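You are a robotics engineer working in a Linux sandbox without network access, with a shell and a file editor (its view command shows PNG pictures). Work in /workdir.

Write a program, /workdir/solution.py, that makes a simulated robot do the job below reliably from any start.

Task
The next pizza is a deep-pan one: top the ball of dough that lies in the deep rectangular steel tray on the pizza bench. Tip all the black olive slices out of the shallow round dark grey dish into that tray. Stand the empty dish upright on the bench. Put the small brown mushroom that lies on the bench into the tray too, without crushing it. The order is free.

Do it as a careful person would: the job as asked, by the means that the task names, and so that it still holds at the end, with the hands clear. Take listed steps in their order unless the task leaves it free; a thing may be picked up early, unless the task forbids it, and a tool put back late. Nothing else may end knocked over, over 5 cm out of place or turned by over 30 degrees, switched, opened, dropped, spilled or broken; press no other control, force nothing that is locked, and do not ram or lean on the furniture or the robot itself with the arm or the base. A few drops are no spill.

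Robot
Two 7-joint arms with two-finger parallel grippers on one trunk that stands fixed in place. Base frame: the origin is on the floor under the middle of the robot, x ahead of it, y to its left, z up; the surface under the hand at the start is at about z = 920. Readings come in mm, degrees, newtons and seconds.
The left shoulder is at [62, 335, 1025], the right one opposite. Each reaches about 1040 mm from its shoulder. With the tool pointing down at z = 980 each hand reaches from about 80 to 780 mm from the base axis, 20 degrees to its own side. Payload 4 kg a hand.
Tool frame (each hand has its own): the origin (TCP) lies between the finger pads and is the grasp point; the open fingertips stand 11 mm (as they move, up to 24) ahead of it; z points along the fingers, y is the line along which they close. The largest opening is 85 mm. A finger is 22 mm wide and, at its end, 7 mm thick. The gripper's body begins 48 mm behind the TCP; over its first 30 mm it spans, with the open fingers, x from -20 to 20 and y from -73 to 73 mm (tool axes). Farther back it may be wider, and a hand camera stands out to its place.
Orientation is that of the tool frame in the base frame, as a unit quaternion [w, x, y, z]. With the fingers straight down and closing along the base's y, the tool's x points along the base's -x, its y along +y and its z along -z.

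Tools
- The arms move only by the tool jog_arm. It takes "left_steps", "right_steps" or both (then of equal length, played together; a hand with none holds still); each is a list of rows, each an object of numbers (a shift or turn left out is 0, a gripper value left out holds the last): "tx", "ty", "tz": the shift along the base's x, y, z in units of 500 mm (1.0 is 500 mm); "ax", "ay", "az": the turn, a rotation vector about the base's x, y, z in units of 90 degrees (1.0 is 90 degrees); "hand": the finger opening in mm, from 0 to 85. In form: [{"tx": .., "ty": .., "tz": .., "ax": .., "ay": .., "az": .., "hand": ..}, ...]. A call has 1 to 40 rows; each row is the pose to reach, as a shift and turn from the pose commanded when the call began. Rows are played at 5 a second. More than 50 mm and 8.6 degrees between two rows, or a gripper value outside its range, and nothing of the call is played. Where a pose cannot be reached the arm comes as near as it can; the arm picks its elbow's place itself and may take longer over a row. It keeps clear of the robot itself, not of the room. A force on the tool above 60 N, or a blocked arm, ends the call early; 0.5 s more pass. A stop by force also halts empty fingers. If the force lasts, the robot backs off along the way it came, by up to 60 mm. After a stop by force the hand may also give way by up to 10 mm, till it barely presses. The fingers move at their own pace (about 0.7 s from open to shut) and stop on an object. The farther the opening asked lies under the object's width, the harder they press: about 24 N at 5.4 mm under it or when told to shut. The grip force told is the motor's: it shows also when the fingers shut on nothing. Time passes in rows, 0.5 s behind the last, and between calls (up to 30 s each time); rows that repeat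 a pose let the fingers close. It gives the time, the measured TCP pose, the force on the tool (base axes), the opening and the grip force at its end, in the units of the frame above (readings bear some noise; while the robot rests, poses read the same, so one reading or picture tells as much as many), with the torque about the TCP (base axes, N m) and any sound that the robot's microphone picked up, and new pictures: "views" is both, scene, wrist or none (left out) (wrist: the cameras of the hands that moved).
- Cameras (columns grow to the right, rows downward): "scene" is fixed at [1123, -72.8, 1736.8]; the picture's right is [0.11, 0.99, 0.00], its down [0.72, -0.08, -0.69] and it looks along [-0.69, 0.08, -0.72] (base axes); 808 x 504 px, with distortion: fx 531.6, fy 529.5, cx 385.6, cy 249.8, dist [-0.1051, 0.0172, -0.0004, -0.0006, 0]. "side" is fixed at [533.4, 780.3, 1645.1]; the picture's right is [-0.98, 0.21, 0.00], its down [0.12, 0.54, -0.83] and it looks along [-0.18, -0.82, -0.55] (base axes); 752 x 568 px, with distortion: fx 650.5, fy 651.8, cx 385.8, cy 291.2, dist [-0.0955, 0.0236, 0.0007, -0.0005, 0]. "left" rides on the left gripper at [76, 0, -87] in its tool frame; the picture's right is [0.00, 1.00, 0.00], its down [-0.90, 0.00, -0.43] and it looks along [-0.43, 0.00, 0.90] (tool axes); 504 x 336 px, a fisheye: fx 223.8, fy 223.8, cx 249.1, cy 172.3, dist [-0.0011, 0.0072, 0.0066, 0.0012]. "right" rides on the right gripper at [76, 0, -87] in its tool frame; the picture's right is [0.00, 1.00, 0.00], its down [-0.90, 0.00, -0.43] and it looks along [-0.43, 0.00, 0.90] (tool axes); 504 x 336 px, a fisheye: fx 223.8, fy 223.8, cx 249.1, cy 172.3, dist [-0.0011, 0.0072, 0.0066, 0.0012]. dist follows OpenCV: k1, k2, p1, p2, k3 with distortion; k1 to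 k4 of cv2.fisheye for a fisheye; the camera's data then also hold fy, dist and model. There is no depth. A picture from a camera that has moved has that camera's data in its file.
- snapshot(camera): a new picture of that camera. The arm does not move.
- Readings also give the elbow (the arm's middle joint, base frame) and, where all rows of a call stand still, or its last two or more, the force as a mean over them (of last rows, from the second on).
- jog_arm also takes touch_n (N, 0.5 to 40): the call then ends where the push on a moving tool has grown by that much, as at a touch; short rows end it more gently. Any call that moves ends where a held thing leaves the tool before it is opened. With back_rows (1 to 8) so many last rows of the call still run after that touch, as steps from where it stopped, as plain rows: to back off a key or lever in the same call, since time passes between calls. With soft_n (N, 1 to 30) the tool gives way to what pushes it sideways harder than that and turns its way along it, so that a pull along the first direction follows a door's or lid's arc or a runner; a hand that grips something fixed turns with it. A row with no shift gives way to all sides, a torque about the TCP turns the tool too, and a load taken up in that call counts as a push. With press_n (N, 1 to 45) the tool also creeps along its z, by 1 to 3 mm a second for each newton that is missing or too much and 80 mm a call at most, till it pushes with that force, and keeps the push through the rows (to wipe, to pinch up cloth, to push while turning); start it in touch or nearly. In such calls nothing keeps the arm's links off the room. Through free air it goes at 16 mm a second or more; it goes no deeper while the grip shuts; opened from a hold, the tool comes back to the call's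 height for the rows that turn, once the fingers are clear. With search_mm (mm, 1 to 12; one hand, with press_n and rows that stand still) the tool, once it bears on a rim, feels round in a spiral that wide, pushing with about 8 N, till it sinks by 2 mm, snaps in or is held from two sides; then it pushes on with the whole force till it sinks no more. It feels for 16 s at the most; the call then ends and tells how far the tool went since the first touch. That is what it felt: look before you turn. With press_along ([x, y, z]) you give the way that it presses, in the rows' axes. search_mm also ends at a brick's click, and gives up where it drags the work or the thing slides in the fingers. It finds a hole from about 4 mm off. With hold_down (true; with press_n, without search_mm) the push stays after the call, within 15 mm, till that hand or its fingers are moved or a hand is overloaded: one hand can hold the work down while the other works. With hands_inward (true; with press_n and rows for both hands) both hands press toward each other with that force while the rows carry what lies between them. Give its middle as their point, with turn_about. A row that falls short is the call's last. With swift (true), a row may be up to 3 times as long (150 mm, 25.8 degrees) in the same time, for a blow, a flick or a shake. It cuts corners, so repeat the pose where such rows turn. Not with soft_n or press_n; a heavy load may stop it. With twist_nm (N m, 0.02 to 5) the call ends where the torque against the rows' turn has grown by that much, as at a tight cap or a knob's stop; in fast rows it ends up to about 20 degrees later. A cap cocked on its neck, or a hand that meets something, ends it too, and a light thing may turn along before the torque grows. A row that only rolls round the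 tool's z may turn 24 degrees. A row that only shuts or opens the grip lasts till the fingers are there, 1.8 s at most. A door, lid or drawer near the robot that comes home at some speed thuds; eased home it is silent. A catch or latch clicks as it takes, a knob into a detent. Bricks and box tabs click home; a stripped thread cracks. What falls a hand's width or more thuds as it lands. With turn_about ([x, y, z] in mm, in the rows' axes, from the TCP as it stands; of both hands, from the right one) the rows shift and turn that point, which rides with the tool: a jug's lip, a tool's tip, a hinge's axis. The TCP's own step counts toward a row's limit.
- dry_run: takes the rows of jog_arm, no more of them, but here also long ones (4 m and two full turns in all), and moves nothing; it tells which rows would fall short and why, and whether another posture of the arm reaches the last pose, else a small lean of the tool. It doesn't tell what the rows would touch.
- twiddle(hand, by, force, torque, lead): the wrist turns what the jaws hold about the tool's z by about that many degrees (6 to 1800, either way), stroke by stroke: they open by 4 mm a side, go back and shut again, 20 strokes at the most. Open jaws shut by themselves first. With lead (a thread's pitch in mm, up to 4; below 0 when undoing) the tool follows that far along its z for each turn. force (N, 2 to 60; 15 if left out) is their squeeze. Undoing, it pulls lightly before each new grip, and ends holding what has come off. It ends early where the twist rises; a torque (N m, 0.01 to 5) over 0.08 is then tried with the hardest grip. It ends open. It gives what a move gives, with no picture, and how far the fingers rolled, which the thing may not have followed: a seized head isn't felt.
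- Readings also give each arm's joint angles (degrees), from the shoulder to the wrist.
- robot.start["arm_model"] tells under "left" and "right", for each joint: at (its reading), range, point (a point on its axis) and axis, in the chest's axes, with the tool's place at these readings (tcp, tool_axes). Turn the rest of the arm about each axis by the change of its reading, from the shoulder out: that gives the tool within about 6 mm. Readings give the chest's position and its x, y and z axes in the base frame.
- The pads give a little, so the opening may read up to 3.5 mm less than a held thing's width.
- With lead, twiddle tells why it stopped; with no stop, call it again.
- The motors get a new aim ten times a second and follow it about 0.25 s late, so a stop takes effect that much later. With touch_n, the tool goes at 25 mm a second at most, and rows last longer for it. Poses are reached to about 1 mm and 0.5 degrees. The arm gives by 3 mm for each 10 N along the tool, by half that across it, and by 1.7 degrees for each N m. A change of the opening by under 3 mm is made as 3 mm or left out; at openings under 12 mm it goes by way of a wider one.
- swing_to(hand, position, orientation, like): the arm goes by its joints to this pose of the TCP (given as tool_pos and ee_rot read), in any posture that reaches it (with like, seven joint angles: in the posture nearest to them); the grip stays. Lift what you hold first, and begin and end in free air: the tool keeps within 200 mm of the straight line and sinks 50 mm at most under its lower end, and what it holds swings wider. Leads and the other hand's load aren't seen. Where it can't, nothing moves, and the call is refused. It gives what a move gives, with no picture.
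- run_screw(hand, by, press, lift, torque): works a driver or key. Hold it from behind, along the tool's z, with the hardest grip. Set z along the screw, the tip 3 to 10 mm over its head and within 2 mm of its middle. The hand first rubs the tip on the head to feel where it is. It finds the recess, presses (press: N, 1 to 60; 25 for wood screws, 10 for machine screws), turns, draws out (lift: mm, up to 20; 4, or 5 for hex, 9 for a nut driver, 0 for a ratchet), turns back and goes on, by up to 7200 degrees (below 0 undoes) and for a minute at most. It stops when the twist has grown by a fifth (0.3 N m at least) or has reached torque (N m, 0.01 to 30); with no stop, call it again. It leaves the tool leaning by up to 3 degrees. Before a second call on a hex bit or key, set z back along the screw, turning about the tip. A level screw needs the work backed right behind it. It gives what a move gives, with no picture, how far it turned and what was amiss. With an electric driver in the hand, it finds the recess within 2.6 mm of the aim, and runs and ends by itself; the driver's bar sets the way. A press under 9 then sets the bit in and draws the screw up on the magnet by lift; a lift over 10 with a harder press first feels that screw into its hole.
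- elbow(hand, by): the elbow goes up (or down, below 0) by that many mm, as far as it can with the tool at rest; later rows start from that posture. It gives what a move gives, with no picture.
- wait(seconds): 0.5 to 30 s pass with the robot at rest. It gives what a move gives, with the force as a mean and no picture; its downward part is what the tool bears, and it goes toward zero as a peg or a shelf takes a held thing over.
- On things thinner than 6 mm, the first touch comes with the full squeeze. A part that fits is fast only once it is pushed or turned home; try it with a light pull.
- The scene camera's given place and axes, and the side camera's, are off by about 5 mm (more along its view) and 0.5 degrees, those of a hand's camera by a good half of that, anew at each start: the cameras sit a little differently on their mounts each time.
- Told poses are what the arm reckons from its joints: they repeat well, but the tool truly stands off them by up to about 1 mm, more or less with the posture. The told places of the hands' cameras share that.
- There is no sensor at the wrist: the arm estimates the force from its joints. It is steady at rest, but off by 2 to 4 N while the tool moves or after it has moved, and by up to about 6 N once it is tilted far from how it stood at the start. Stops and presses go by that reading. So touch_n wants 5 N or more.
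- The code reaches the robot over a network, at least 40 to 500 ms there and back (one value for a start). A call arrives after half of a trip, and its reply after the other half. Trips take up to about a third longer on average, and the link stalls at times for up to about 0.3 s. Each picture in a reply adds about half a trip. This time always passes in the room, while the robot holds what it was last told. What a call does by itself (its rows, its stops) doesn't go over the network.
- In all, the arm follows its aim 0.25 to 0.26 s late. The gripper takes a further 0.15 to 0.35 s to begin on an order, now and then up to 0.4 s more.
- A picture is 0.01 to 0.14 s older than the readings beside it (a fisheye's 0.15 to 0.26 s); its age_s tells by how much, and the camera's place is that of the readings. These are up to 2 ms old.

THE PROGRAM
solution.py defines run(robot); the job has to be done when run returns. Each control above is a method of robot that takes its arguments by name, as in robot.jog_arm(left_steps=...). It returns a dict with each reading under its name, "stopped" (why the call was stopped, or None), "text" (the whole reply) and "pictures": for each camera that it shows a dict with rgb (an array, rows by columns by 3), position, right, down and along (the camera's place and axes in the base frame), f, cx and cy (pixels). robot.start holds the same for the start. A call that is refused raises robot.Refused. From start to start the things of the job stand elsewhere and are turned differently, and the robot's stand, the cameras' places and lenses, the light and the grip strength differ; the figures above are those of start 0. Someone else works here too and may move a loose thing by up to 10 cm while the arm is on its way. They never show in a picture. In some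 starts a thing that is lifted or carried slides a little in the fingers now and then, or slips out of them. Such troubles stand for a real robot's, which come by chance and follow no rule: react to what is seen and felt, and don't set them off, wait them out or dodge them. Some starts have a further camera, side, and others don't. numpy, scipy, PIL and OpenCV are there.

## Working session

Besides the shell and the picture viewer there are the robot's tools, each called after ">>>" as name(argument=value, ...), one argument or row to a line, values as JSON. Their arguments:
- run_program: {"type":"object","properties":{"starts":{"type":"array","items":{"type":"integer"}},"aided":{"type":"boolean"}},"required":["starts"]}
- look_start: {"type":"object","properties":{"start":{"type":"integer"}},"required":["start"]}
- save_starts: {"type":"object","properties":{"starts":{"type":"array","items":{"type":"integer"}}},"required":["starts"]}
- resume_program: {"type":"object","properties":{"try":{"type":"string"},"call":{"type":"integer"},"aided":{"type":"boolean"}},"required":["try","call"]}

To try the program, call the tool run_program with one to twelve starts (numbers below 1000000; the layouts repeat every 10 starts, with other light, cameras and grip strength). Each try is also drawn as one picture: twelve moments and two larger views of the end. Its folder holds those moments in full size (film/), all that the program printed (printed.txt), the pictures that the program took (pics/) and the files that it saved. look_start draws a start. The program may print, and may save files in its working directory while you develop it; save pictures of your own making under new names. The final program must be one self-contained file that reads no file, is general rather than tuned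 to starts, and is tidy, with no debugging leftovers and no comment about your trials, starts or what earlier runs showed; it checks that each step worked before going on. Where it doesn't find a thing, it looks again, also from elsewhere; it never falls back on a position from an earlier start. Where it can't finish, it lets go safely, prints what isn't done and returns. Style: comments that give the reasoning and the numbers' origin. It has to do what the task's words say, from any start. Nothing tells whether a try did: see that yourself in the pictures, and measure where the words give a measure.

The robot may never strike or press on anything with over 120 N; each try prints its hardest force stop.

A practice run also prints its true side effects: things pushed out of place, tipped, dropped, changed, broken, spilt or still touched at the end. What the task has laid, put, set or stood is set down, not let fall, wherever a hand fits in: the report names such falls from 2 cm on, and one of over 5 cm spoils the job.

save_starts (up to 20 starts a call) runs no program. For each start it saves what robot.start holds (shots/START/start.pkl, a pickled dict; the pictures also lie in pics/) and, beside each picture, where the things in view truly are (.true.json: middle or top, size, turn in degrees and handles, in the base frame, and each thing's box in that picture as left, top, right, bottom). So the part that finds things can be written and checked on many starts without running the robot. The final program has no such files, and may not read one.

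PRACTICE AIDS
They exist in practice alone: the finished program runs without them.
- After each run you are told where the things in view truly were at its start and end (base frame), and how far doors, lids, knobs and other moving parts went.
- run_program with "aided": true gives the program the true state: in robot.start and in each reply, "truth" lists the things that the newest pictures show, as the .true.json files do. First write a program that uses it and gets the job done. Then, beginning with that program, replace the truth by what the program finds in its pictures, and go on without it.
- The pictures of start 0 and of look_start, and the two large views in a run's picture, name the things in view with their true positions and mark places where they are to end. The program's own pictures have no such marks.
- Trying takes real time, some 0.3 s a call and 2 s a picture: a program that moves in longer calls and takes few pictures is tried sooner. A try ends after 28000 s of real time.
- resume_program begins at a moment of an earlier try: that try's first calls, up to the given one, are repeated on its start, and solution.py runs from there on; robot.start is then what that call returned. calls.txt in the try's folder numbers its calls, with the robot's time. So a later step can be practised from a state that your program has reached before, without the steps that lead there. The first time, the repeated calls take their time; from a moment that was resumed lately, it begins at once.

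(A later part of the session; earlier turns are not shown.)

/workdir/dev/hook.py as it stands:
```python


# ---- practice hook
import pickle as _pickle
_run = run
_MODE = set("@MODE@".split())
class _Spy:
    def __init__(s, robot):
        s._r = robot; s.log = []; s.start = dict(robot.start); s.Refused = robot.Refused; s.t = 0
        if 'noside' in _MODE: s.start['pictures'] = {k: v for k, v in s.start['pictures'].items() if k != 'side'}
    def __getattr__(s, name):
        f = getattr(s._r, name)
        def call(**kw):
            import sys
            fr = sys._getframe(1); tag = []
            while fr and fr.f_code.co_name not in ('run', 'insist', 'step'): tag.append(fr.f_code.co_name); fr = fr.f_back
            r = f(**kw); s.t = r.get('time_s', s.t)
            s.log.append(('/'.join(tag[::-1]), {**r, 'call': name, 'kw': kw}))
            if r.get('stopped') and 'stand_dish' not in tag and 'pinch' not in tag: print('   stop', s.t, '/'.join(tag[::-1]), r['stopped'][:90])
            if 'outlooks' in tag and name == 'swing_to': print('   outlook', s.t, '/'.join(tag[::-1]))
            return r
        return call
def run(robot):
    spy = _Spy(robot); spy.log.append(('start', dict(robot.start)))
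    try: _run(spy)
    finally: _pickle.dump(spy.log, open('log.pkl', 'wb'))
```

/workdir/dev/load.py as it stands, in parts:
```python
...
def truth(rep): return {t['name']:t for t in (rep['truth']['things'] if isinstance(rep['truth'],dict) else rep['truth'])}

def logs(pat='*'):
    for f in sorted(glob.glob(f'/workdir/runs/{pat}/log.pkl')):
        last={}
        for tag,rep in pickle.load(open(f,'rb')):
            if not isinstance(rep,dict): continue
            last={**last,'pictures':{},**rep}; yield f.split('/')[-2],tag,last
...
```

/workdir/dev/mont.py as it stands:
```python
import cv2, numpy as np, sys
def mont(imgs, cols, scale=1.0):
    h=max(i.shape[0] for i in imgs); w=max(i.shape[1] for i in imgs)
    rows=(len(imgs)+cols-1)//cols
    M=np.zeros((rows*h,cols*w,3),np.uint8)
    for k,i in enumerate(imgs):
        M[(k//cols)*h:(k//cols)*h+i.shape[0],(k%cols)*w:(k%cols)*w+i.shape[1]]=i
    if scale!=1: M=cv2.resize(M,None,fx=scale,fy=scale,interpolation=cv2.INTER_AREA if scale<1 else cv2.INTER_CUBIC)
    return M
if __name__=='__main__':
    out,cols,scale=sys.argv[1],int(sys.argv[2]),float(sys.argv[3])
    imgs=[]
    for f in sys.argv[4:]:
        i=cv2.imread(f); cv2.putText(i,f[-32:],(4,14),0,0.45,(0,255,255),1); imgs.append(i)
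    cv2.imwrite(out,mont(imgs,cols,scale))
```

View /workdir/v/a.png

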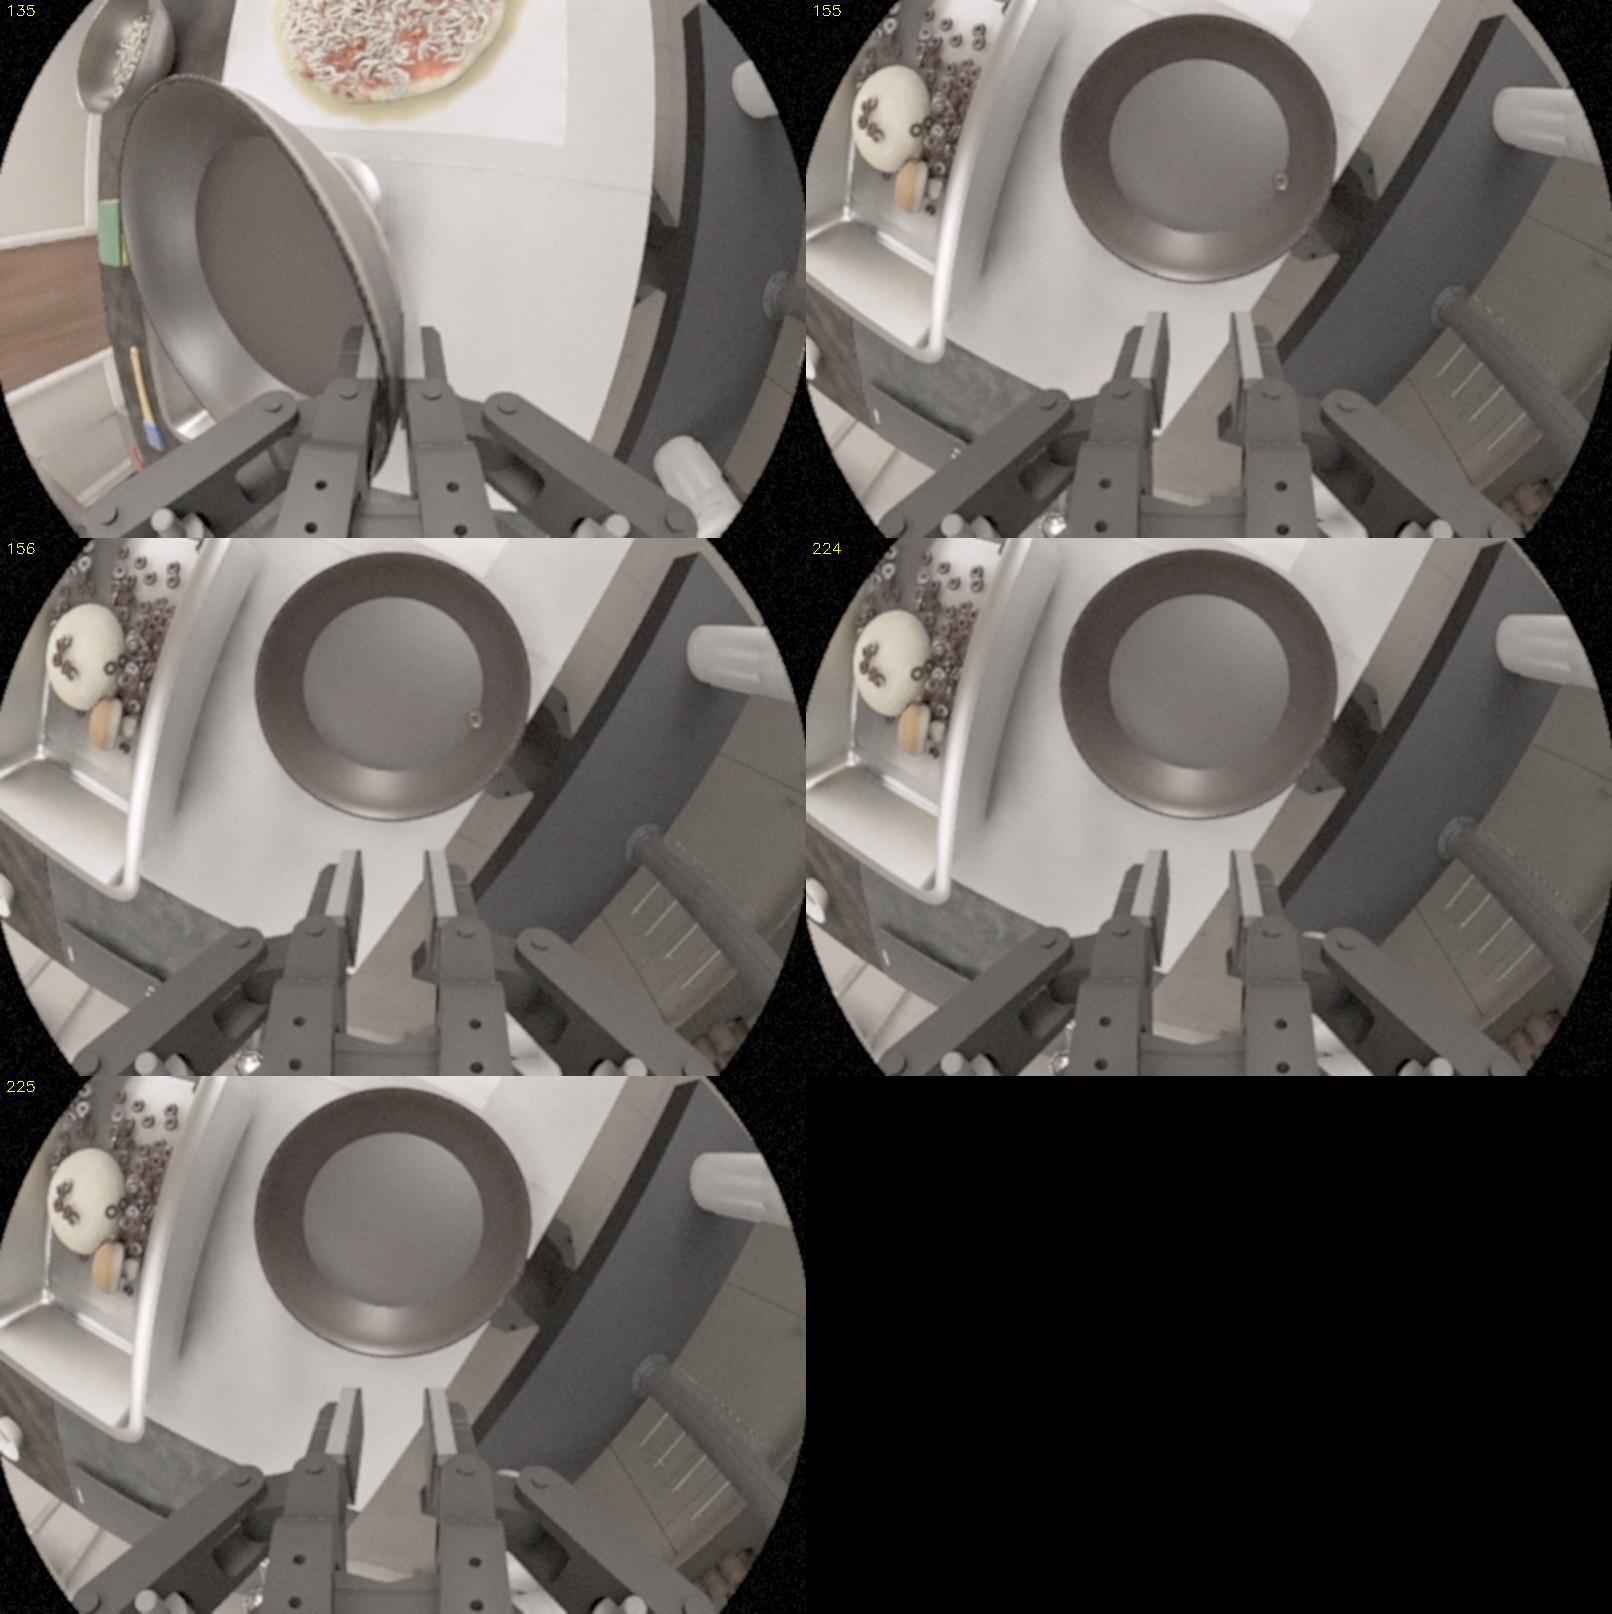

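```bash
cd /workdir; cat dev/build.sh; md5sum solution.py; cp solution.py dev/solution_v5_final.py; dev/build.sh hook noside; diff solution.py dev/solution_v5_final.py | head -80
```

```text
#!/bin/bash
cd /workdir; cat src/*.py > solution.py
if [ "$1" = hook ]; then sed "s/@MODE@/$2/" dev/hook.py >> solution.py; if [ -n "$3" ]; then cat dev/$3 >> solution.py; fi; fi
python3 -c "import ast;ast.parse(open('/workdir/solution.py').read())"; wc -l solution.py
d96bbad52f0e2f795abd4097b58b4c9e  solution.py
1089 solution.py
1064,1089d1063
< 
< 
< # ---- practice hook
< import pickle as _pickle
< _run = run
< _MODE = set("noside".split())
< class _Spy:
<     def __init__(s, robot):
<         s._r = robot; s.log = []; s.start = dict(robot.start); s.Refused = robot.Refused; s.t = 0
<         if 'noside' in _MODE: s.start['pictures'] = {k: v for k, v in s.start['pictures'].items() if k != 'side'}
<     def __getattr__(s, name):
<         f = getattr(s._r, name)
<         def call(**kw):
<             import sys
<             fr = sys._getframe(1); tag = []
<             while fr and fr.f_code.co_name not in ('run', 'insist', 'step'): tag.append(fr.f_code.co_name); fr = fr.f_back
<             r = f(**kw); s.t = r.get('time_s', s.t)
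<             s.log.append(('/'.join(tag[::-1]), {**r, 'call': name, 'kw': kw}))
<             if r.get('stopped') and 'stand_dish' not in tag and 'pinch' not in tag: print('   stop', s.t, '/'.join(tag[::-1]), r['stopped'][:90])
<             if 'outlooks' in tag and name == 'swing_to': print('   outlook', s.t, '/'.join(tag[::-1]))
<             return r
<         return call
< def run(robot):
<     spy = _Spy(robot); spy.log.append(('start', dict(robot.start)))
<     try: _run(spy)
<     finally: _pickle.dump(spy.log, open('log.pkl', 'wb'))
```

>>> run_program(
  starts=[70,71,72,73,74,75,76,77,78,79],
  aided=true,
)

```text
start 70: the program ran to its end; ended at 173 s after 136 calls; force stops 0; side effects: none; picture: runs/048_start70/film.png
truly, at the start (base frame, mm): stoneware dish middle [376.0, -92.0, 943.0], turned 98.0 degrees; dough tray middle [660.0, -30.0, 970.0], turned 90.0 degrees; pizza bench top [677.0, -360.0, 920.0], turned 90.0 degrees; mushroom middle [316.0, 215.0, 942.0], turned -165.0 degrees
truly, at the end (base frame, mm): stoneware dish middle [365.0, -103.0, 943.0], turned 90.0 degrees; dough tray middle [660.0, -30.0, 970.0], turned 90.0 degrees; pizza bench top [677.0, -360.0, 920.0], turned 90.0 degrees; mushroom middle [615.0, 28.0, 946.0], turned -68.0 degrees; sauce ladle middle [365.0, 460.0, 950.0], turned 98.0 degrees; serving spoon middle [455.0, 450.0, 931.0], turned 93.0 degrees; kitchen scale tare button middle [549.0, 420.0, 939.0], slid to -0.0 (shut 0.0, open 2.0); baking paper middle [565.0, -403.0, 924.0], its own corners [[732.0, -565.0, 971.0], [733.0, -247.0, 970.0], [388.0, -228.0, 920.0], [388.0, -576.0, 921.0]], 100% lying open; pizza middle [568.0, -398.0, 923.0]; pepper strip middle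 [591.0, -515.0, 929.0]; kitchen scale middle [635.0, 475.0, 929.0], turned -90.0 degrees
truly, parts that move: kitchen scale tare button slides from 0 (shut) to 2 (open) mm: -0 at the start, -0 to -0 on the way, -0 at the end; top bench unit drawer slides from 0 (shut) to 475 (open) mm: 0 at the start, 0 to 0 on the way, 0 at the end
Done: finding the tray with the dough
Done: putting the mushroom into the tray
   stop 89.7 move_dish/take_wall/shut_at/move stopped in row 5 (right hand): the force on the tool changed by as much as was asked; the 
Broke off: a finger met something at the dish
Done: emptying the dish into the tray and standing it back
Done: taking the left hand away
Done: taking the right hand away

start 71: the program ran to its end; ended at 179 s after 115 calls; force stops 0; side effects: none; picture: runs/048_start71/film.png
truly, at the start (base frame, mm): stoneware dish middle [350.0, -113.0, 943.0], turned 90.0 degrees; dough tray middle [610.0, -30.0, 970.0], turned 90.0 degrees; pizza bench top [627.0, -360.0, 920.0], turned 90.0 degrees; mushroom middle [337.0, 120.0, 942.0], turned 158.0 degrees; kitchen scale tare button middle [499.0, 420.0, 939.0], slid to -0.0 (shut 0.0, open 2.0)
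truly, at the end (base frame, mm): stoneware dish middle [352.0, -111.0, 943.0], turned 91.0 degrees; dough tray middle [610.0, -30.0, 970.0], turned 90.0 degrees; pizza bench top [627.0, -360.0, 920.0], turned 90.0 degrees; mushroom middle [560.0, 26.0, 946.0], turned -95.0 degrees; sauce ladle middle [315.0, 460.0, 950.0], turned 98.0 degrees; serving spoon middle [405.0, 450.0, 931.0], turned 93.0 degrees; kitchen scale tare button middle [499.0, 420.0, 939.0], slid to -0.0 (shut 0.0, open 2.0); baking paper middle [515.0, -403.0, 924.0], its own corners [[682.0, -565.0, 971.0], [683.0, -247.0, 970.0], [338.0, -228.0, 920.0], [338.0, -576.0, 921.0]], 100% lying open; pizza middle [518.0, -398.0, 923.0]; pepper strip middle [541.0, -515.0, 929.0]; kitchen scale middle [585.0, 475.0, 929.0], turned -90.0 degrees
truly, parts that move: kitchen scale tare button slides from 0 (shut) to 2 (open) mm: -0 at the start, -0 to -0 on the way, -0 at the end; top bench unit drawer slides from 0 (shut) to 475 (open) mm: 0 at the start, 0 to 0 on the way, 0 at the end
Done: finding the tray with the dough
Done: putting the mushroom into the tray
Done: emptying the dish into the tray and standing it back
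Done: taking the left hand away
Done: taking the right hand away

start 72: the program ran to its end; ended at 150 s after 112 calls; force stops 0; side effects: none; picture: runs/048_start72/film.png
truly, at the start (base frame, mm): stoneware dish middle [450.0, -63.0, 943.0], turned 90.0 degrees; dough tray middle [710.0, 20.0, 970.0], turned 90.0 degrees; pizza bench top [727.0, -310.0, 920.0], turned 90.0 degrees; mushroom middle [639.0, 264.0, 942.0], turned -174.0 degrees; baking paper middle [615.0, -353.0, 924.0], its own corners [[782.0, -515.0, 971.0], [783.0, -197.0, 970.0], [438.0, -178.0, 920.0], [438.0, -526.0, 921.0]], 100% lying open; pizza middle [618.0, -348.0, 923.0]; pepper strip middle [641.0, -465.0, 929.0]; top bench unit drawer middle [578.0, -290.0, 744.0], slid to 0.0 (shut 0.0, open 475.0)
truly, at the end (base frame, mm): stoneware dish middle [448.0, -65.0, 943.0], turned 90.0 degrees; dough tray middle [710.0, 20.0, 970.0], turned 90.0 degrees; pizza bench top [727.0, -310.0, 920.0], turned 90.0 degrees; mushroom middle [653.0, 79.0, 946.0], turned 120.0 degrees; sauce ladle middle [415.0, 510.0, 950.0], turned 98.0 degrees; serving spoon middle [505.0, 500.0, 931.0], turned 93.0 degrees; kitchen scale tare button middle [599.0, 470.0, 939.0], slid to -0.0 (shut 0.0, open 2.0); baking paper middle [615.0, -353.0, 924.0], its own corners [[782.0, -515.0, 971.0], [783.0, -197.0, 970.0], [438.0, -178.0, 920.0], [438.0, -526.0, 921.0]], 100% lying open; pizza middle [618.0, -348.0, 923.0]; pepper strip middle [641.0, -465.0, 929.0]
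truly, parts that move: top bench unit drawer slides from 0 (shut) to 475 (open) mm: 0 at the start, 0 to 0 on the way, 0 at the end; kitchen scale tare button slides from 0 (shut) to 2 (open) mm: -0 at the start, -0 to -0 on the way, -0 at the end
Done: finding the tray with the dough
Done: putting the mushroom into the tray
Done: emptying the dish into the tray and standing it back
Done: taking the left hand away
Done: taking the right hand away

start 73: the program ran to its end; ended at 152 s after 117 calls; force stops 0; side effects: none; picture: runs/048_start73/film.png
truly, at the start (base frame, mm): stoneware dish middle [400.0, -63.0, 943.0], turned 90.0 degrees; dough tray middle [660.0, 20.0, 970.0], turned 90.0 degrees; pizza bench top [677.0, -310.0, 920.0], turned 90.0 degrees; mushroom middle [479.0, 99.0, 942.0], turned -42.0 degrees
truly, at the end (base frame, mm): stoneware dish middle [405.0, -62.0, 943.0], turned 90.0 degrees; dough tray middle [660.0, 20.0, 970.0], turned 90.0 degrees; pizza bench top [677.0, -310.0, 920.0], turned 90.0 degrees; mushroom middle [635.0, 69.0, 944.0], turned 92.0 degrees; sauce ladle middle [365.0, 510.0, 950.0], turned 98.0 degrees; serving spoon middle [455.0, 500.0, 931.0], turned 93.0 degrees; kitchen scale tare button middle [549.0, 470.0, 939.0], slid to -0.0 (shut 0.0, open 2.0); baking paper middle [565.0, -353.0, 924.0], its own corners [[732.0, -515.0, 971.0], [733.0, -197.0, 970.0], [388.0, -178.0, 920.0], [388.0, -526.0, 921.0]], 100% lying open; pizza middle [568.0, -348.0, 923.0]; pepper strip middle [591.0, -465.0, 929.0]; kitchen scale middle [635.0, 525.0, 929.0], turned -90.0 degrees
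truly, parts that move: kitchen scale tare button slides from 0 (shut) to 2 (open) mm: -0 at the start, -0 to -0 on the way, -0 at the end; top bench unit drawer slides from 0 (shut) to 475 (open) mm: 0 at the start, 0 to 0 on the way, 0 at the end
Done: finding the tray with the dough
Done: putting the mushroom into the tray
Done: emptying the dish into the tray and standing it back
Done: taking the left hand away
Done: taking the right hand away

start 74: the program ran to its end; ended at 138 s after 111 calls; force stops 0; side effects: none; picture: runs/048_start74/film.png
truly, at the start (base frame, mm): stoneware dish middle [395.0, -13.0, 943.0], turned -2.0 degrees; dough tray middle [660.0, 20.0, 970.0], turned 90.0 degrees; pizza bench top [677.0, -310.0, 920.0], turned 90.0 degrees; mushroom middle [587.0, 264.0, 942.0], turned 2.0 degrees
truly, at the end (base frame, mm): stoneware dish middle [402.0, -13.0, 943.0], turned -1.0 degrees; dough tray middle [660.0, 20.0, 970.0], turned 90.0 degrees; pizza bench top [677.0, -310.0, 920.0], turned 90.0 degrees; mushroom middle [615.0, 79.0, 946.0], turned -75.0 degrees; sauce ladle middle [365.0, 510.0, 950.0], turned 98.0 degrees; serving spoon middle [455.0, 500.0, 931.0], turned 93.0 degrees; kitchen scale tare button middle [549.0, 470.0, 939.0], slid to -0.0 (shut 0.0, open 2.0); baking paper middle [565.0, -353.0, 924.0], its own corners [[732.0, -515.0, 971.0], [733.0, -197.0, 970.0], [388.0, -178.0, 920.0], [388.0, -526.0, 921.0]], 100% lying open; pizza middle [568.0, -348.0, 923.0]; pepper strip middle [591.0, -465.0, 929.0]; kitchen scale middle [635.0, 525.0, 929.0], turned -90.0 degrees
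truly, parts that move: kitchen scale tare button slides from 0 (shut) to 2 (open) mm: -0 at the start, -0 to -0 on the way, -0 at the end; top bench unit drawer slides from 0 (shut) to 475 (open) mm: 0 at the start, 0 to 0 on the way, 0 at the end
Done: finding the tray with the dough
Done: putting the mushroom into the tray
Done: emptying the dish into the tray and standing it back
Done: taking the left hand away
Done: taking the right hand away

start 75: the program ran to its end; ended at 148 s after 115 calls; force stops 0; side effects: none; picture: runs/048_start75/film.png
truly, at the start (base frame, mm): stoneware dish middle [400.0, -63.0, 943.0], turned 90.0 degrees; dough tray middle [660.0, 20.0, 970.0], turned 90.0 degrees; pizza bench top [677.0, -310.0, 920.0], turned 90.0 degrees; mushroom middle [481.0, 229.0, 942.0], turned 111.0 degrees
truly, at the end (base frame, mm): stoneware dish middle [400.0, -65.0, 943.0], turned 90.0 degrees; dough tray middle [660.0, 20.0, 970.0], turned 90.0 degrees; pizza bench top [677.0, -310.0, 920.0], turned 90.0 degrees; mushroom middle [611.0, 80.0, 946.0], turned -179.0 degrees; sauce ladle middle [365.0, 510.0, 950.0], turned 98.0 degrees; serving spoon middle [455.0, 500.0, 931.0], turned 93.0 degrees; kitchen scale tare button middle [549.0, 470.0, 939.0], slid to -0.0 (shut 0.0, open 2.0); baking paper middle [565.0, -353.0, 924.0], its own corners [[732.0, -515.0, 971.0], [733.0, -197.0, 970.0], [388.0, -178.0, 920.0], [388.0, -526.0, 921.0]], 100% lying open; pizza middle [568.0, -348.0, 923.0]; pepper strip middle [591.0, -465.0, 929.0]; kitchen scale middle [635.0, 525.0, 929.0], turned -90.0 degrees
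truly, parts that move: kitchen scale tare button slides from 0 (shut) to 2 (open) mm: -0 at the start, -0 to -0 on the way, -0 at the end; top bench unit drawer slides from 0 (shut) to 475 (open) mm: 0 at the start, 0 to 0 on the way, 0 at the end
Done: finding the tray with the dough
Done: putting the mushroom into the tray
Done: emptying the dish into the tray and standing it back
Done: taking the left hand away
Done: taking the right hand away

start 76: the program ran to its end; ended at 178 s after 119 calls; force stops 0; side effects: none; picture: runs/048_start76/film.png
truly, at the start (base frame, mm): stoneware dish middle [350.0, -63.0, 943.0], turned 90.0 degrees; dough tray middle [610.0, 20.0, 970.0], turned 90.0 degrees; pizza bench top [627.0, -310.0, 920.0], turned 90.0 degrees; mushroom middle [420.0, 89.0, 942.0], turned -61.0 degrees; pizza middle [518.0, -348.0, 923.0]; baking paper middle [515.0, -353.0, 924.0], its own corners [[682.0, -515.0, 971.0], [683.0, -196.0, 970.0], [338.0, -178.0, 920.0], [338.0, -526.0, 921.0]], 100% lying open
truly, at the end (base frame, mm): stoneware dish middle [359.0, -64.0, 943.0], turned 89.0 degrees; dough tray middle [610.0, 20.0, 970.0], turned 90.0 degrees; pizza bench top [627.0, -310.0, 920.0], turned 90.0 degrees; mushroom middle [583.0, 92.0, 946.0], turned 19.0 degrees; sauce ladle middle [315.0, 510.0, 950.0], turned 98.0 degrees; kitchen scale tare button middle [499.0, 470.0, 939.0], slid to -0.0 (shut 0.0, open 2.0); baking paper middle [515.0, -353.0, 924.0], its own corners [[682.0, -515.0, 971.0], [683.0, -196.0, 970.0], [338.0, -178.0, 920.0], [338.0, -526.0, 921.0]], 100% lying open; pizza middle [518.0, -348.0, 923.0]; serving spoon middle [405.0, 500.0, 931.0], turned 93.0 degrees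; pepper strip middle [541.0, -465.0, 929.0]; kitchen scale middle [585.0, 525.0, 929.0], turned -90.0 degrees
truly, parts that move: kitchen scale tare button slides from 0 (shut) to 2 (open) mm: -0 at the start, -0 to -0 on the way, -0 at the end; top bench unit drawer slides from 0 (shut) to 475 (open) mm: 0 at the start, 0 to 0 on the way, 0 at the end
Done: finding the tray with the dough
Done: putting the mushroom into the tray
Done: emptying the dish into the tray and standing it back
Done: taking the left hand away
Done: taking the right hand away

start 77: the program ran to its end; ended at 204 s after 152 calls; force stops 0; side effects: none; picture: runs/048_start77/film.png
truly, at the start (base frame, mm): stoneware dish middle [354.0, 25.0, 943.0], turned -173.0 degrees; dough tray middle [610.0, 20.0, 970.0], turned 90.0 degrees; pizza bench top [627.0, -310.0, 920.0], turned 90.0 degrees; mushroom middle [278.0, 220.0, 942.0], turned 56.0 degrees; baking paper middle [515.0, -353.0, 924.0], its own corners [[682.0, -515.0, 971.0], [683.0, -197.0, 970.0], [338.0, -178.0, 920.0], [338.0, -526.0, 921.0]], 100% lying open; pizza middle [518.0, -348.0, 923.0]; pepper strip middle [541.0, -465.0, 929.0]; top bench unit drawer middle [478.0, -290.0, 744.0], slid to 0.0 (shut 0.0, open 475.0)
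truly, at the end (base frame, mm): stoneware dish middle [364.0, 26.0, 943.0], turned -171.0 degrees; dough tray middle [610.0, 20.0, 970.0], turned 90.0 degrees; pizza bench top [627.0, -310.0, 920.0], turned 90.0 degrees; mushroom middle [567.0, 71.0, 943.0], turned 163.0 degrees; sauce ladle middle [315.0, 510.0, 950.0], turned 98.0 degrees; kitchen scale tare button middle [499.0, 470.0, 939.0], slid to -0.0 (shut 0.0, open 2.0); baking paper middle [515.0, -353.0, 924.0], its own corners [[682.0, -515.0, 971.0], [683.0, -197.0, 970.0], [338.0, -178.0, 920.0], [338.0, -526.0, 921.0]], 100% lying open; pizza middle [518.0, -348.0, 923.0]; serving spoon middle [405.0, 500.0, 931.0], turned 93.0 degrees; pepper strip middle [541.0, -465.0, 929.0]; kitchen scale middle [585.0, 525.0, 929.0], turned -90.0 degrees
truly, parts that move: top bench unit drawer slides from 0 (shut) to 475 (open) mm: 0 at the start, 0 to 0 on the way, 0 at the end; kitchen scale tare button slides from 0 (shut) to 2 (open) mm: -0 at the start, -0 to -0 on the way, -0 at the end
Done: finding the tray with the dough
Done: putting the mushroom into the tray
Done: emptying the dish into the tray and standing it back
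Done: taking the left hand away
Done: taking the right hand away

start 78: the program ran to its end; ended at 158 s after 120 calls; force stops 0; side effects: none; picture: runs/048_start78/film.png
truly, at the start (base frame, mm): stoneware dish middle [400.0, -113.0, 943.0], turned 90.0 degrees; dough tray middle [660.0, -30.0, 970.0], turned 90.0 degrees; pizza bench top [677.0, -360.0, 920.0], turned 90.0 degrees; mushroom middle [434.0, 214.0, 942.0], turned -161.0 degrees
truly, at the end (base frame, mm): stoneware dish middle [406.0, -111.0, 943.0], turned 92.0 degrees; dough tray middle [660.0, -30.0, 970.0], turned 90.0 degrees; pizza bench top [677.0, -360.0, 920.0], turned 90.0 degrees; mushroom middle [614.0, 32.0, 946.0], turned -69.0 degrees; sauce ladle middle [365.0, 460.0, 950.0], turned 98.0 degrees; serving spoon middle [455.0, 450.0, 931.0], turned 93.0 degrees; kitchen scale tare button middle [549.0, 420.0, 939.0], slid to -0.0 (shut 0.0, open 2.0); baking paper middle [565.0, -403.0, 924.0], its own corners [[732.0, -565.0, 971.0], [733.0, -247.0, 970.0], [388.0, -228.0, 920.0], [388.0, -576.0, 921.0]], 100% lying open; pizza middle [568.0, -398.0, 923.0]; pepper strip middle [591.0, -515.0, 929.0]; kitchen scale middle [635.0, 475.0, 929.0], turned -90.0 degrees
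truly, parts that move: kitchen scale tare button slides from 0 (shut) to 2 (open) mm: -0 at the start, -0 to -0 on the way, -0 at the end; top bench unit drawer slides from 0 (shut) to 475 (open) mm: 0 at the start, 0 to 0 on the way, 0 at the end
Done: finding the tray with the dough
Done: putting the mushroom into the tray
Done: emptying the dish into the tray and standing it back
Done: taking the left hand away
Done: taking the right hand away

start 79: the program ran to its end; ended at 160 s after 125 calls; force stops 0; side effects: none; picture: runs/048_start79/film.png
truly, at the start (base frame, mm): stoneware dish middle [450.0, -13.0, 943.0], turned 90.0 degrees; dough tray middle [710.0, 70.0, 970.0], turned 90.0 degrees; pizza bench top [727.0, -260.0, 920.0], turned 90.0 degrees; mushroom middle [667.0, 273.0, 942.0], turned -83.0 degrees
truly, at the end (base frame, mm): stoneware dish middle [455.0, -14.0, 943.0], turned 89.0 degrees; dough tray middle [710.0, 70.0, 970.0], turned 90.0 degrees; pizza bench top [727.0, -260.0, 920.0], turned 90.0 degrees; mushroom middle [690.0, 131.0, 944.0], turned -143.0 degrees; sauce ladle middle [415.0, 560.0, 950.0], turned 98.0 degrees; serving spoon middle [505.0, 550.0, 931.0], turned 93.0 degrees; baking paper middle [615.0, -303.0, 924.0], its own corners [[782.0, -465.0, 971.0], [783.0, -147.0, 970.0], [438.0, -128.0, 920.0], [438.0, -476.0, 921.0]], 100% lying open; kitchen scale tare button middle [599.0, 520.0, 939.0], slid to -0.0 (shut 0.0, open 2.0); pizza middle [618.0, -298.0, 923.0]; pepper strip middle [641.0, -415.0, 929.0]
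truly, parts that move: kitchen scale tare button slides from 0 (shut) to 2 (open) mm: -0 at the start, -0 to -0 on the way, -0 at the end; top bench unit drawer slides from 0 (shut) to 475 (open) mm: 0 at the start, 0 to 0 on the way, 0 at the end
Done: finding the tray with the dough
Done: putting the mushroom into the tray
Done: emptying the dish into the tray and standing it back
Done: taking the left hand away
Done: taking the right hand away
```

```bash
cd /workdir; dev/build.sh; md5sum solution.py; cd dev; cat > t51.py <<'E'
from load import *
for pat in ['048_start70','048_start77']:
    print(pat)
    prev=None
    for d,tag,rep in logs(pat):
        c=rep.get('call')
        if c in('snapshot',): 
            continue
        t=truth(rep) if 'truth' in rep else {}
        dish=t.get('stoneware dish',{}).get('middle')
        print(round(rep['time_s'],1),c,tag[-60:],'L',np.round(rep['left_tool_pos']).astype(int),round(rep['left_width'],1),'R',np.round(rep['right_tool_pos']).astype(int),round(rep['right_width'],1),dish,(rep.get('stopped') or '')[:30])
E
python3 t51.py | cut -c1-190 | awk 'NR>18' | head -150
```

```text
1063 solution.py
d96bbad52f0e2f795abd4097b58b4c9e  solution.py
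35.6 wait move_mushroom/pinch/squeeze L [316 215 952] 48.8 R [ 340 -370 1201] 85.1 None 
36.7 wait move_mushroom/pinch/squeeze L [316 215 952] 48.8 R [ 340 -370 1201] 85.1 None 
37.8 jog_arm move_mushroom/lay_mushroom/move L [315 215 970] 48.8 R [ 340 -370 1201] 85.1 None 
39.3 jog_arm move_mushroom/lay_mushroom/move L [ 316  215 1017] 48.8 R [ 340 -370 1201] 85.1 None 
41.3 jog_arm move_mushroom/lay_mushroom/close_in/rise/move L [ 316  215 1090] 48.8 R [ 340 -370 1201] 85.1 None 
44.8 jog_arm move_mushroom/lay_mushroom/close_in/move L [ 614   29 1116] 48.8 R [ 340 -370 1201] 85.1 None 
46.3 jog_arm move_mushroom/lay_mushroom/close_in/move L [ 612   29 1072] 48.8 R [ 340 -370 1201] 85.1 None 
47.9 jog_arm move_mushroom/lay_mushroom/close_in/move L [ 614   30 1031] 48.8 R [ 340 -370 1201] 85.1 None 
52.2 jog_arm move_mushroom/lay_mushroom/move L [615  29 958] 48.8 R [ 340 -370 1201] 85.1 None 
53.9 jog_arm move_mushroom/let_go/grip L [615  29 958] 64.4 R [ 340 -370 1201] 85.1 None 
55.1 jog_arm move_mushroom/move L [614  29 997] 64.4 R [ 340 -370 1201] 85.1 None 
56.8 jog_arm move_mushroom/rise/move L [ 614   29 1121] 64.4 R [ 340 -370 1201] 85.1 None 
58.7 jog_arm move_dish/hand_for_dish/clear_the_way/park/swing/rise/move L [ 614   29 1139] 64.4 R [ 340 -370 1201] 85.1 None 
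68.0 swing_to move_dish/hand_for_dish/clear_the_way/park/swing L [ 340  370 1200] 64.4 R [ 340 -370 1201] 85.1 None 
75.6 swing_to move_dish/hand_for_dish/swing L [ 340  370 1200] 64.4 R [ 292  -92 1161] 85.1 None 
75.6 dry_run move_dish/hand_for_dish/plan_wall_grasp/can L [ 340  370 1200] 64.4 R [ 292  -92 1161] 85.1 None 
77.8 jog_arm move_dish/grip L [ 340  370 1200] 64.4 R [ 292  -92 1161] 26.4 None 
77.8 dry_run move_dish/close_in/plan/plan_wall_grasp/can L [ 340  370 1200] 64.4 R [ 292  -92 1161] 26.4 None 
79.1 jog_arm move_dish/close_in/move L [ 340  370 1200] 64.4 R [ 268  -92 1106] 26.4 None 
80.3 jog_arm move_dish/close_in/move L [ 340  370 1200] 64.4 R [ 262  -94 1060] 26.4 None 
81.5 jog_arm move_dish/close_in/move L [ 340  370 1200] 64.4 R [ 261  -94 1026] 26.4 None 
82.8 jog_arm move_dish/close_in/move L [ 340  370 1200] 64.4 R [262 -95 995] 26.4 None 
84.8 jog_arm move_dish/take_wall/shut_at/move L [ 340  370 1200] 64.4 R [276 -95 971] 26.4 None 
86.5 jog_arm move_dish/take_wall/shut_at/grip L [ 340  370 1200] 64.4 R [276 -95 972] 4.0 None 
87.9 jog_arm move_dish/take_wall/grip L [ 340  370 1200] 64.4 R [276 -95 972] 10.1 None 
89.7 jog_arm move_dish/take_wall/shut_at/move L [ 340  370 1200] 64.4 R [284 -95 954] 10.1 None stopped in row 5 (right hand):
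91.5 jog_arm move_dish/let_go/grip L [ 340  370 1200] 64.4 R [284 -95 954] 22.0 None 
93.0 jog_arm move_dish/move L [ 340  370 1200] 64.4 R [259 -95 999] 22.0 None 
94.8 jog_arm move_dish/rise/move L [ 340  370 1200] 64.4 R [ 259  -96 1120] 22.0 None 
97.1 jog_arm dish_is_empty/close_in/move L [ 340  370 1200] 64.4 R [ 341 -137 1120] 22.0 None 
98.3 jog_arm move_dish/hand_for_dish/swing/rise/move L [ 340  370 1200] 64.4 R [ 340 -138 1140] 22.0 None 
100.6 swing_to move_dish/hand_for_dish/swing L [ 340  370 1200] 64.4 R [ 284  -97 1161] 22.0 None 
100.6 dry_run move_dish/hand_for_dish/plan_wall_grasp/can L [ 340  370 1200] 64.4 R [ 284  -97 1161] 22.0 None 
102.4 jog_arm move_dish/grip L [ 340  370 1200] 64.4 R [ 284  -97 1161] 26.0 None 
102.4 dry_run move_dish/close_in/plan/plan_wall_grasp/can L [ 340  370 1200] 64.4 R [ 284  -97 1161] 26.0 None 
103.7 jog_arm move_dish/close_in/move L [ 340  370 1200] 64.4 R [ 260  -96 1105] 26.0 None 
104.9 jog_arm move_dish/close_in/move L [ 340  370 1200] 64.4 R [ 260  -99 1061] 26.0 None 
106.1 jog_arm move_dish/close_in/move L [ 340  370 1200] 64.4 R [ 262 -101 1025] 26.0 None 
107.1 jog_arm move_dish/close_in/move L [ 340  370 1200] 64.4 R [ 260 -102  995] 26.0 None 
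109.1 jog_arm move_dish/take_wall/shut_at/move L [ 340  370 1200] 64.4 R [ 273 -101  971] 26.0 None 
111.1 jog_arm move_dish/take_wall/shut_at/grip L [ 340  370 1200] 64.4 R [ 272 -101  972] 3.2 None 
112.4 jog_arm move_dish/take_wall/grip L [ 340  370 1200] 64.4 R [ 273 -102  972] 10.1 None 
114.0 jog_arm move_dish/take_wall/shut_at/move L [ 340  370 1200] 64.4 R [ 284 -102  951] 10.1 None 
116.2 jog_arm move_dish/take_wall/shut_at/grip L [ 340  370 1200] 64.4 R [ 284 -101  952] 4.8 None 
118.0 jog_arm move_dish/lift_dish/carry/move L [ 340  370 1200] 64.4 R [ 284 -102  963] 4.8 None 
120.5 jog_arm move_dish/lift_dish/carry/move L [ 340  370 1200] 64.4 R [ 285 -102 1112] 4.8 None 
124.7 jog_arm move_dish/pour/tip_to/carry/move L [ 340  370 1200] 64.4 R [ 490   44 1123] 4.4 None 
127.9 jog_arm move_dish/pour/tip_to/carry/move L [ 340  370 1200] 64.4 R [ 547   41 1171] 4.4 None 
133.2 jog_arm move_dish/pour/tip_to/carry/move L [ 340  370 1200] 64.4 R [ 610  -38 1188] 4.4 None 
137.1 jog_arm move_dish/pour/tip_to/carry/move L [ 340  370 1200] 64.4 R [ 623 -108 1180] 4.8 None 
139.1 jog_arm move_dish/pour/carry/move L [ 340  370 1200] 64.4 R [ 622 -109 1180] 4.8 None 
144.1 jog_arm move_dish/pour/right_dish/tip_to/carry/move L [ 340  370 1200] 64.4 R [ 518   48 1184] 3.2 None 
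145.6 jog_arm move_dish/pour/right_dish/tip_to/carry/move L [ 340  370 1200] 64.4 R [ 486   40 1166] 3.2 None 
149.4 jog_arm move_dish/let_go/<lambda>/stand_dish/carry/move L [ 340  370 1200] 64.4 R [ 275 -104 1128] 3.6 None 
151.9 jog_arm move_dish/let_go/<lambda>/stand_dish/carry/move L [ 340  370 1200] 64.4 R [ 277 -103 1046] 3.6 None 
153.4 jog_arm move_dish/let_go/<lambda>/stand_dish/carry/move L [ 340  370 1200] 64.4 R [ 277 -103  995] 3.2 None 
157.8 jog_arm move_dish/let_go/<lambda>/stand_dish/carry/move L [ 340  370 1200] 64.4 R [ 273 -104  964] 3.2 None stopped in row 17 (right hand)
159.6 jog_arm move_dish/let_go/grip L [ 340  370 1200] 64.4 R [ 273 -104  964] 22.0 None 
161.2 jog_arm move_dish/move L [ 340  370 1200] 64.4 R [ 252 -113 1010] 22.0 None 
163.5 jog_arm move_dish/rise/move L [ 340  370 1200] 64.4 R [ 252 -113 1120] 22.0 None 
165.6 jog_arm dish_is_empty/close_in/move L [ 340  370 1200] 64.4 R [ 343 -146 1119] 22.0 None 
166.8 jog_arm park/swing/rise/move L [ 340  370 1200] 64.4 R [ 343 -146 1140] 22.0 None 
173.5 swing_to park/swing L [ 340  370 1200] 64.4 R [ 340 -370 1200] 22.0 None 
048_start77
0.0 None start L [ 338  166 1271] 85.2 R [ 373 -336 1129] 85.2 None 
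5.1 jog_arm move_mushroom/grip L [ 338  166 1271] 72.4 R [ 373 -335 1129] 85.2 None 
5.9 jog_arm move_mushroom/close_in/clear_the_way/park/swing/rise/move L [ 338  166 1271] 72.4 R [ 374 -336 1140] 85.2 None 
10.5 swing_to move_mushroom/close_in/clear_the_way/park/swing L [ 338  166 1271] 72.4 R [ 340 -370 1200] 85.2 None 
13.0 jog_arm move_mushroom/close_in/move L [ 270  216 1101] 72.4 R [ 340 -370 1200] 85.2 None 
14.2 jog_arm move_mushroom/close_in/move L [ 277  212 1052] 72.4 R [ 340 -370 1200] 85.2 None 
15.4 jog_arm move_mushroom/close_in/move L [ 279  214 1017] 72.4 R [ 340 -370 1200] 85.2 None 
16.8 jog_arm move_mushroom/close_in/move L [278 213 986] 72.4 R [ 340 -370 1200] 85.2 None 
19.2 jog_arm move_mushroom/move L [280 214 952] 72.4 R [ 340 -370 1200] 85.2 None 
21.4 jog_arm move_mushroom/pinch/grip L [280 215 952] 50.4 R [ 340 -370 1200] 85.2 None 
23.6 jog_arm move_mushroom/pinch/grip L [280 215 952] 50.4 R [ 340 -370 1200] 85.2 None 
25.6 jog_arm move_mushroom/pinch/grip L [280 215 952] 49.7 R [ 340 -370 1200] 85.2 None 
27.8 jog_arm move_mushroom/pinch/grip L [280 215 952] 49.7 R [ 340 -370 1200] 85.2 None 
30.0 jog_arm move_mushroom/pinch/grip L [280 215 952] 49.7 R [ 340 -370 1200] 85.2 None 
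32.4 jog_arm move_mushroom/pinch/grip L [280 215 952] 48.4 R [ 340 -370 1200] 85.2 None 
34.6 jog_arm move_mushroom/pinch/grip L [280 215 952] 48.4 R [ 340 -370 1200] 85.2 None 
37.2 jog_arm move_mushroom/pinch/grip L [280 215 952] 48.4 R [ 340 -370 1200] 85.2 None 
39.6 jog_arm move_mushroom/pinch/grip L [280 215 952] 48.4 R [ 340 -370 1200] 85.2 None 
42.0 jog_arm move_mushroom/pinch/grip L [280 215 952] 47.6 R [ 340 -370 1200] 85.2 None 
44.4 jog_arm move_mushroom/pinch/grip L [280 215 952] 47.6 R [ 340 -370 1200] 85.2 None 
46.8 jog_arm move_mushroom/pinch/grip L [280 215 952] 47.6 R [ 340 -370 1200] 85.2 None 
49.0 jog_arm move_mushroom/pinch/grip L [280 215 952] 46.8 R [ 340 -370 1200] 85.2 None 
51.0 jog_arm move_mushroom/pinch/grip L [280 215 952] 46.8 R [ 340 -370 1200] 85.2 None 
53.4 jog_arm move_mushroom/pinch/grip L [280 215 952] 46.8 R [ 340 -370 1200] 85.2 None 
55.8 jog_arm move_mushroom/pinch/grip L [280 215 952] 46.0 R [ 340 -370 1200] 85.2 None 
57.8 jog_arm move_mushroom/pinch/grip L [280 215 952] 46.0 R [ 340 -370 1200] 85.2 None 
60.0 jog_arm move_mushroom/pinch/grip L [280 215 952] 46.0 R [ 340 -370 1200] 85.2 None 
62.2 jog_arm move_mushroom/pinch/grip L [280 215 952] 45.2 R [ 340 -370 1200] 85.2 None 
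64.4 jog_arm move_mushroom/pinch/grip L [280 215 952] 45.2 R [ 340 -370 1200] 85.2 None 
66.6 jog_arm move_mushroom/pinch/grip L [280 215 952] 45.6 R [ 340 -370 1200] 85.2 None 
68.6 jog_arm move_mushroom/pinch/grip L [280 215 952] 45.2 R [ 340 -370 1200] 85.2 None 
69.7 wait move_mushroom/pinch/squeeze L [280 215 952] 45.2 R [ 340 -370 1200] 85.2 None 
70.8 wait move_mushroom/pinch/squeeze L [280 215 952] 45.2 R [ 340 -370 1200] 85.2 None 
71.9 wait move_mushroom/pinch/squeeze L [280 215 952] 45.2 R [ 340 -370 1200] 85.2 None 
73.0 wait move_mushroom/pinch/squeeze L [280 215 952] 45.2 R [ 340 -370 1200] 85.2 None 
75.4 jog_arm move_mushroom/pinch/grip L [280 215 952] 45.2 R [ 340 -370 1200] 85.2 None 
76.5 wait move_mushroom/pinch/squeeze L [280 215 952] 45.2 R [ 340 -370 1200] 85.2 None 
77.6 wait move_mushroom/pinch/squeeze L [280 215 952] 45.2 R [ 340 -370 1200] 85.2 None 
78.7 wait move_mushroom/pinch/squeeze L [280 215 952] 45.2 R [ 340 -370 1200] 85.2 None 
79.8 wait move_mushroom/pinch/squeeze L [280 215 952] 45.2 R [ 340 -370 1200] 85.2 None 
82.0 jog_arm move_mushroom/pinch/grip L [280 215 953] 44.9 R [ 340 -370 1200] 85.2 None 
83.1 wait move_mushroom/pinch/squeeze L [280 215 953] 44.9 R [ 340 -370 1200] 85.2 None 
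84.2 wait move_mushroom/pinch/squeeze L [280 215 953] 44.9 R [ 340 -370 1200] 85.2 None 
85.3 wait move_mushroom/pinch/squeeze L [280 215 953] 44.9 R [ 340 -370 1200] 85.2 None 
86.4 wait move_mushroom/pinch/squeeze L [280 215 953] 44.9 R [ 340 -370 1200] 85.2 None 
87.7 wait move_mushroom/lay_mushroom/slid/holds/squeeze L [280 215 953] 44.9 R [ 340 -370 1200] 85.2 None 
88.8 wait move_mushroom/lay_mushroom/slid/holds/squeeze L [280 215 952] 44.9 R [ 340 -370 1200] 85.2 None 
89.9 wait move_mushroom/lay_mushroom/slid/holds/squeeze L [280 215 952] 44.9 R [ 340 -370 1200] 85.2 None 
91.0 wait move_mushroom/lay_mushroom/slid/holds/squeeze L [280 215 952] 44.9 R [ 340 -370 1200] 85.2 None 
92.1 jog_arm move_mushroom/lay_mushroom/move L [280 214 970] 44.9 R [ 340 -370 1200] 85.2 None 
93.4 wait move_mushroom/lay_mushroom/slid/holds/squeeze L [280 214 970] 44.9 R [ 340 -370 1200] 85.2 None 
94.5 wait move_mushroom/lay_mushroom/slid/holds/squeeze L [280 214 970] 44.9 R [ 340 -370 1200] 85.2 None 
95.6 wait move_mushroom/lay_mushroom/slid/holds/squeeze L [280 214 970] 44.9 R [ 340 -370 1200] 85.2 None 
96.7 wait move_mushroom/lay_mushroom/slid/holds/squeeze L [279 214 970] 44.9 R [ 340 -370 1200] 85.2 None 
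98.1 jog_arm move_mushroom/lay_mushroom/move L [ 279  214 1018] 44.9 R [ 340 -370 1200] 85.2 None 
99.4 wait move_mushroom/lay_mushroom/slid/holds/squeeze L [ 279  215 1017] 44.9 R [ 340 -370 1200] 85.2 None 
100.5 wait move_mushroom/lay_mushroom/slid/holds/squeeze L [ 279  215 1017] 44.9 R [ 340 -370 1200] 85.2 None 
101.5 wait move_mushroom/lay_mushroom/slid/holds/squeeze L [ 279  215 1017] 44.9 R [ 340 -370 1200] 85.2 None 
102.7 wait move_mushroom/lay_mushroom/slid/holds/squeeze L [ 279  215 1017] 44.9 R [ 340 -370 1200] 85.2 None 
104.2 jog_arm move_mushroom/lay_mushroom/close_in/rise/move L [ 278  214 1089] 44.9 R [ 340 -370 1200] 85.2 None 
107.6 jog_arm move_mushroom/lay_mushroom/close_in/move L [ 557   75 1117] 44.9 R [ 340 -370 1200] 85.2 None 
109.2 jog_arm move_mushroom/lay_mushroom/close_in/move L [ 555   76 1073] 44.9 R [ 340 -370 1200] 85.2 None 
110.7 jog_arm move_mushroom/lay_mushroom/close_in/move L [ 556   75 1032] 44.9 R [ 340 -370 1200] 85.2 None 
112.5 wait move_mushroom/lay_mushroom/slid/holds/squeeze L [ 556   76 1032] 44.9 R [ 340 -370 1200] 85.2 None 
113.6 wait move_mushroom/lay_mushroom/slid/holds/squeeze L [ 556   76 1032] 44.9 R [ 340 -370 1200] 85.2 None 
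114.7 wait move_mushroom/lay_mushroom/slid/holds/squeeze L [ 556   76 1032] 44.9 R [ 340 -370 1200] 85.2 None 
115.8 wait move_mushroom/lay_mushroom/slid/holds/squeeze L [ 556   76 1032] 44.9 R [ 340 -370 1200] 85.2 None 
119.6 jog_arm move_mushroom/lay_mushroom/move L [556  75 955] 43.9 R [ 340 -370 1200] 85.2 None 
121.4 jog_arm move_mushroom/let_go/grip L [556  75 956] 64.0 R [ 340 -370 1200] 85.2 None 
122.6 jog_arm move_mushroom/move L [556  75 996] 64.0 R [ 340 -370 1200] 85.2 None 
124.2 jog_arm move_mushroom/rise/move L [ 556   76 1120] 64.0 R [ 340 -370 1200] 85.2 None 
125.4 jog_arm move_dish/hand_for_dish/swing/rise/move L [ 557   75 1140] 64.0 R [ 340 -370 1200] 85.2 None 
128.8 swing_to move_dish/hand_for_dish/swing L [ 261   22 1161] 64.0 R [ 340 -370 1200] 85.2 None 
128.8 dry_run move_dish/hand_for_dish/plan_wall_grasp/can L [ 261   22 1161] 64.0 R [ 340 -370 1200] 85.2 None 
130.9 jog_arm move_dish/grip L [ 261   22 1161] 26.0 R [ 340 -370 1200] 85.2 None 
130.9 dry_run move_dish/close_in/plan/plan_wall_grasp/can L [ 261   22 1161] 26.0 R [ 340 -370 1200] 85.2 None 
132.2 jog_arm move_dish/close_in/move L [ 236   22 1105] 26.0 R [ 340 -370 1200] 85.2 None 
133.6 jog_arm move_dish/close_in/move L [ 248   23 1061] 26.0 R [ 340 -370 1200] 85.2 None 
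134.9 jog_arm move_dish/close_in/move L [ 245   22 1026] 26.0 R [ 340 -370 1200] 85.2 None 
136.2 jog_arm move_dish/close_in/move L [248  23 996] 26.0 R [ 340 -370 1200] 85.2 None 
138.3 jog_arm move_dish/take_wall/shut_at/move L [262  23 970] 26.0 R [ 340 -370 1200] 85.2 None 
141.0 jog_arm move_dish/take_wall/shut_at/grip L [262  23 971] 4.0 R [ 340 -370 1200] 85.2 None 
143.1 jog_arm move_dish/take_wall/grip L [262  23 971] 10.0 R [ 340 -370 1200] 85.2 None 
144.7 jog_arm move_dish/take_wall/shut_at/move L [272  23 952] 10.0 R [ 340 -370 1200] 85.2 None 
146.5 jog_arm move_dish/take_wall/shut_at/grip L [272  24 952] 5.6 R [ 340 -370 1200] 85.2 None 
148.7 jog_arm move_dish/lift_dish/carry/move L [273  23 965] 5.6 R [ 340 -370 1200] 85.2 None 
```

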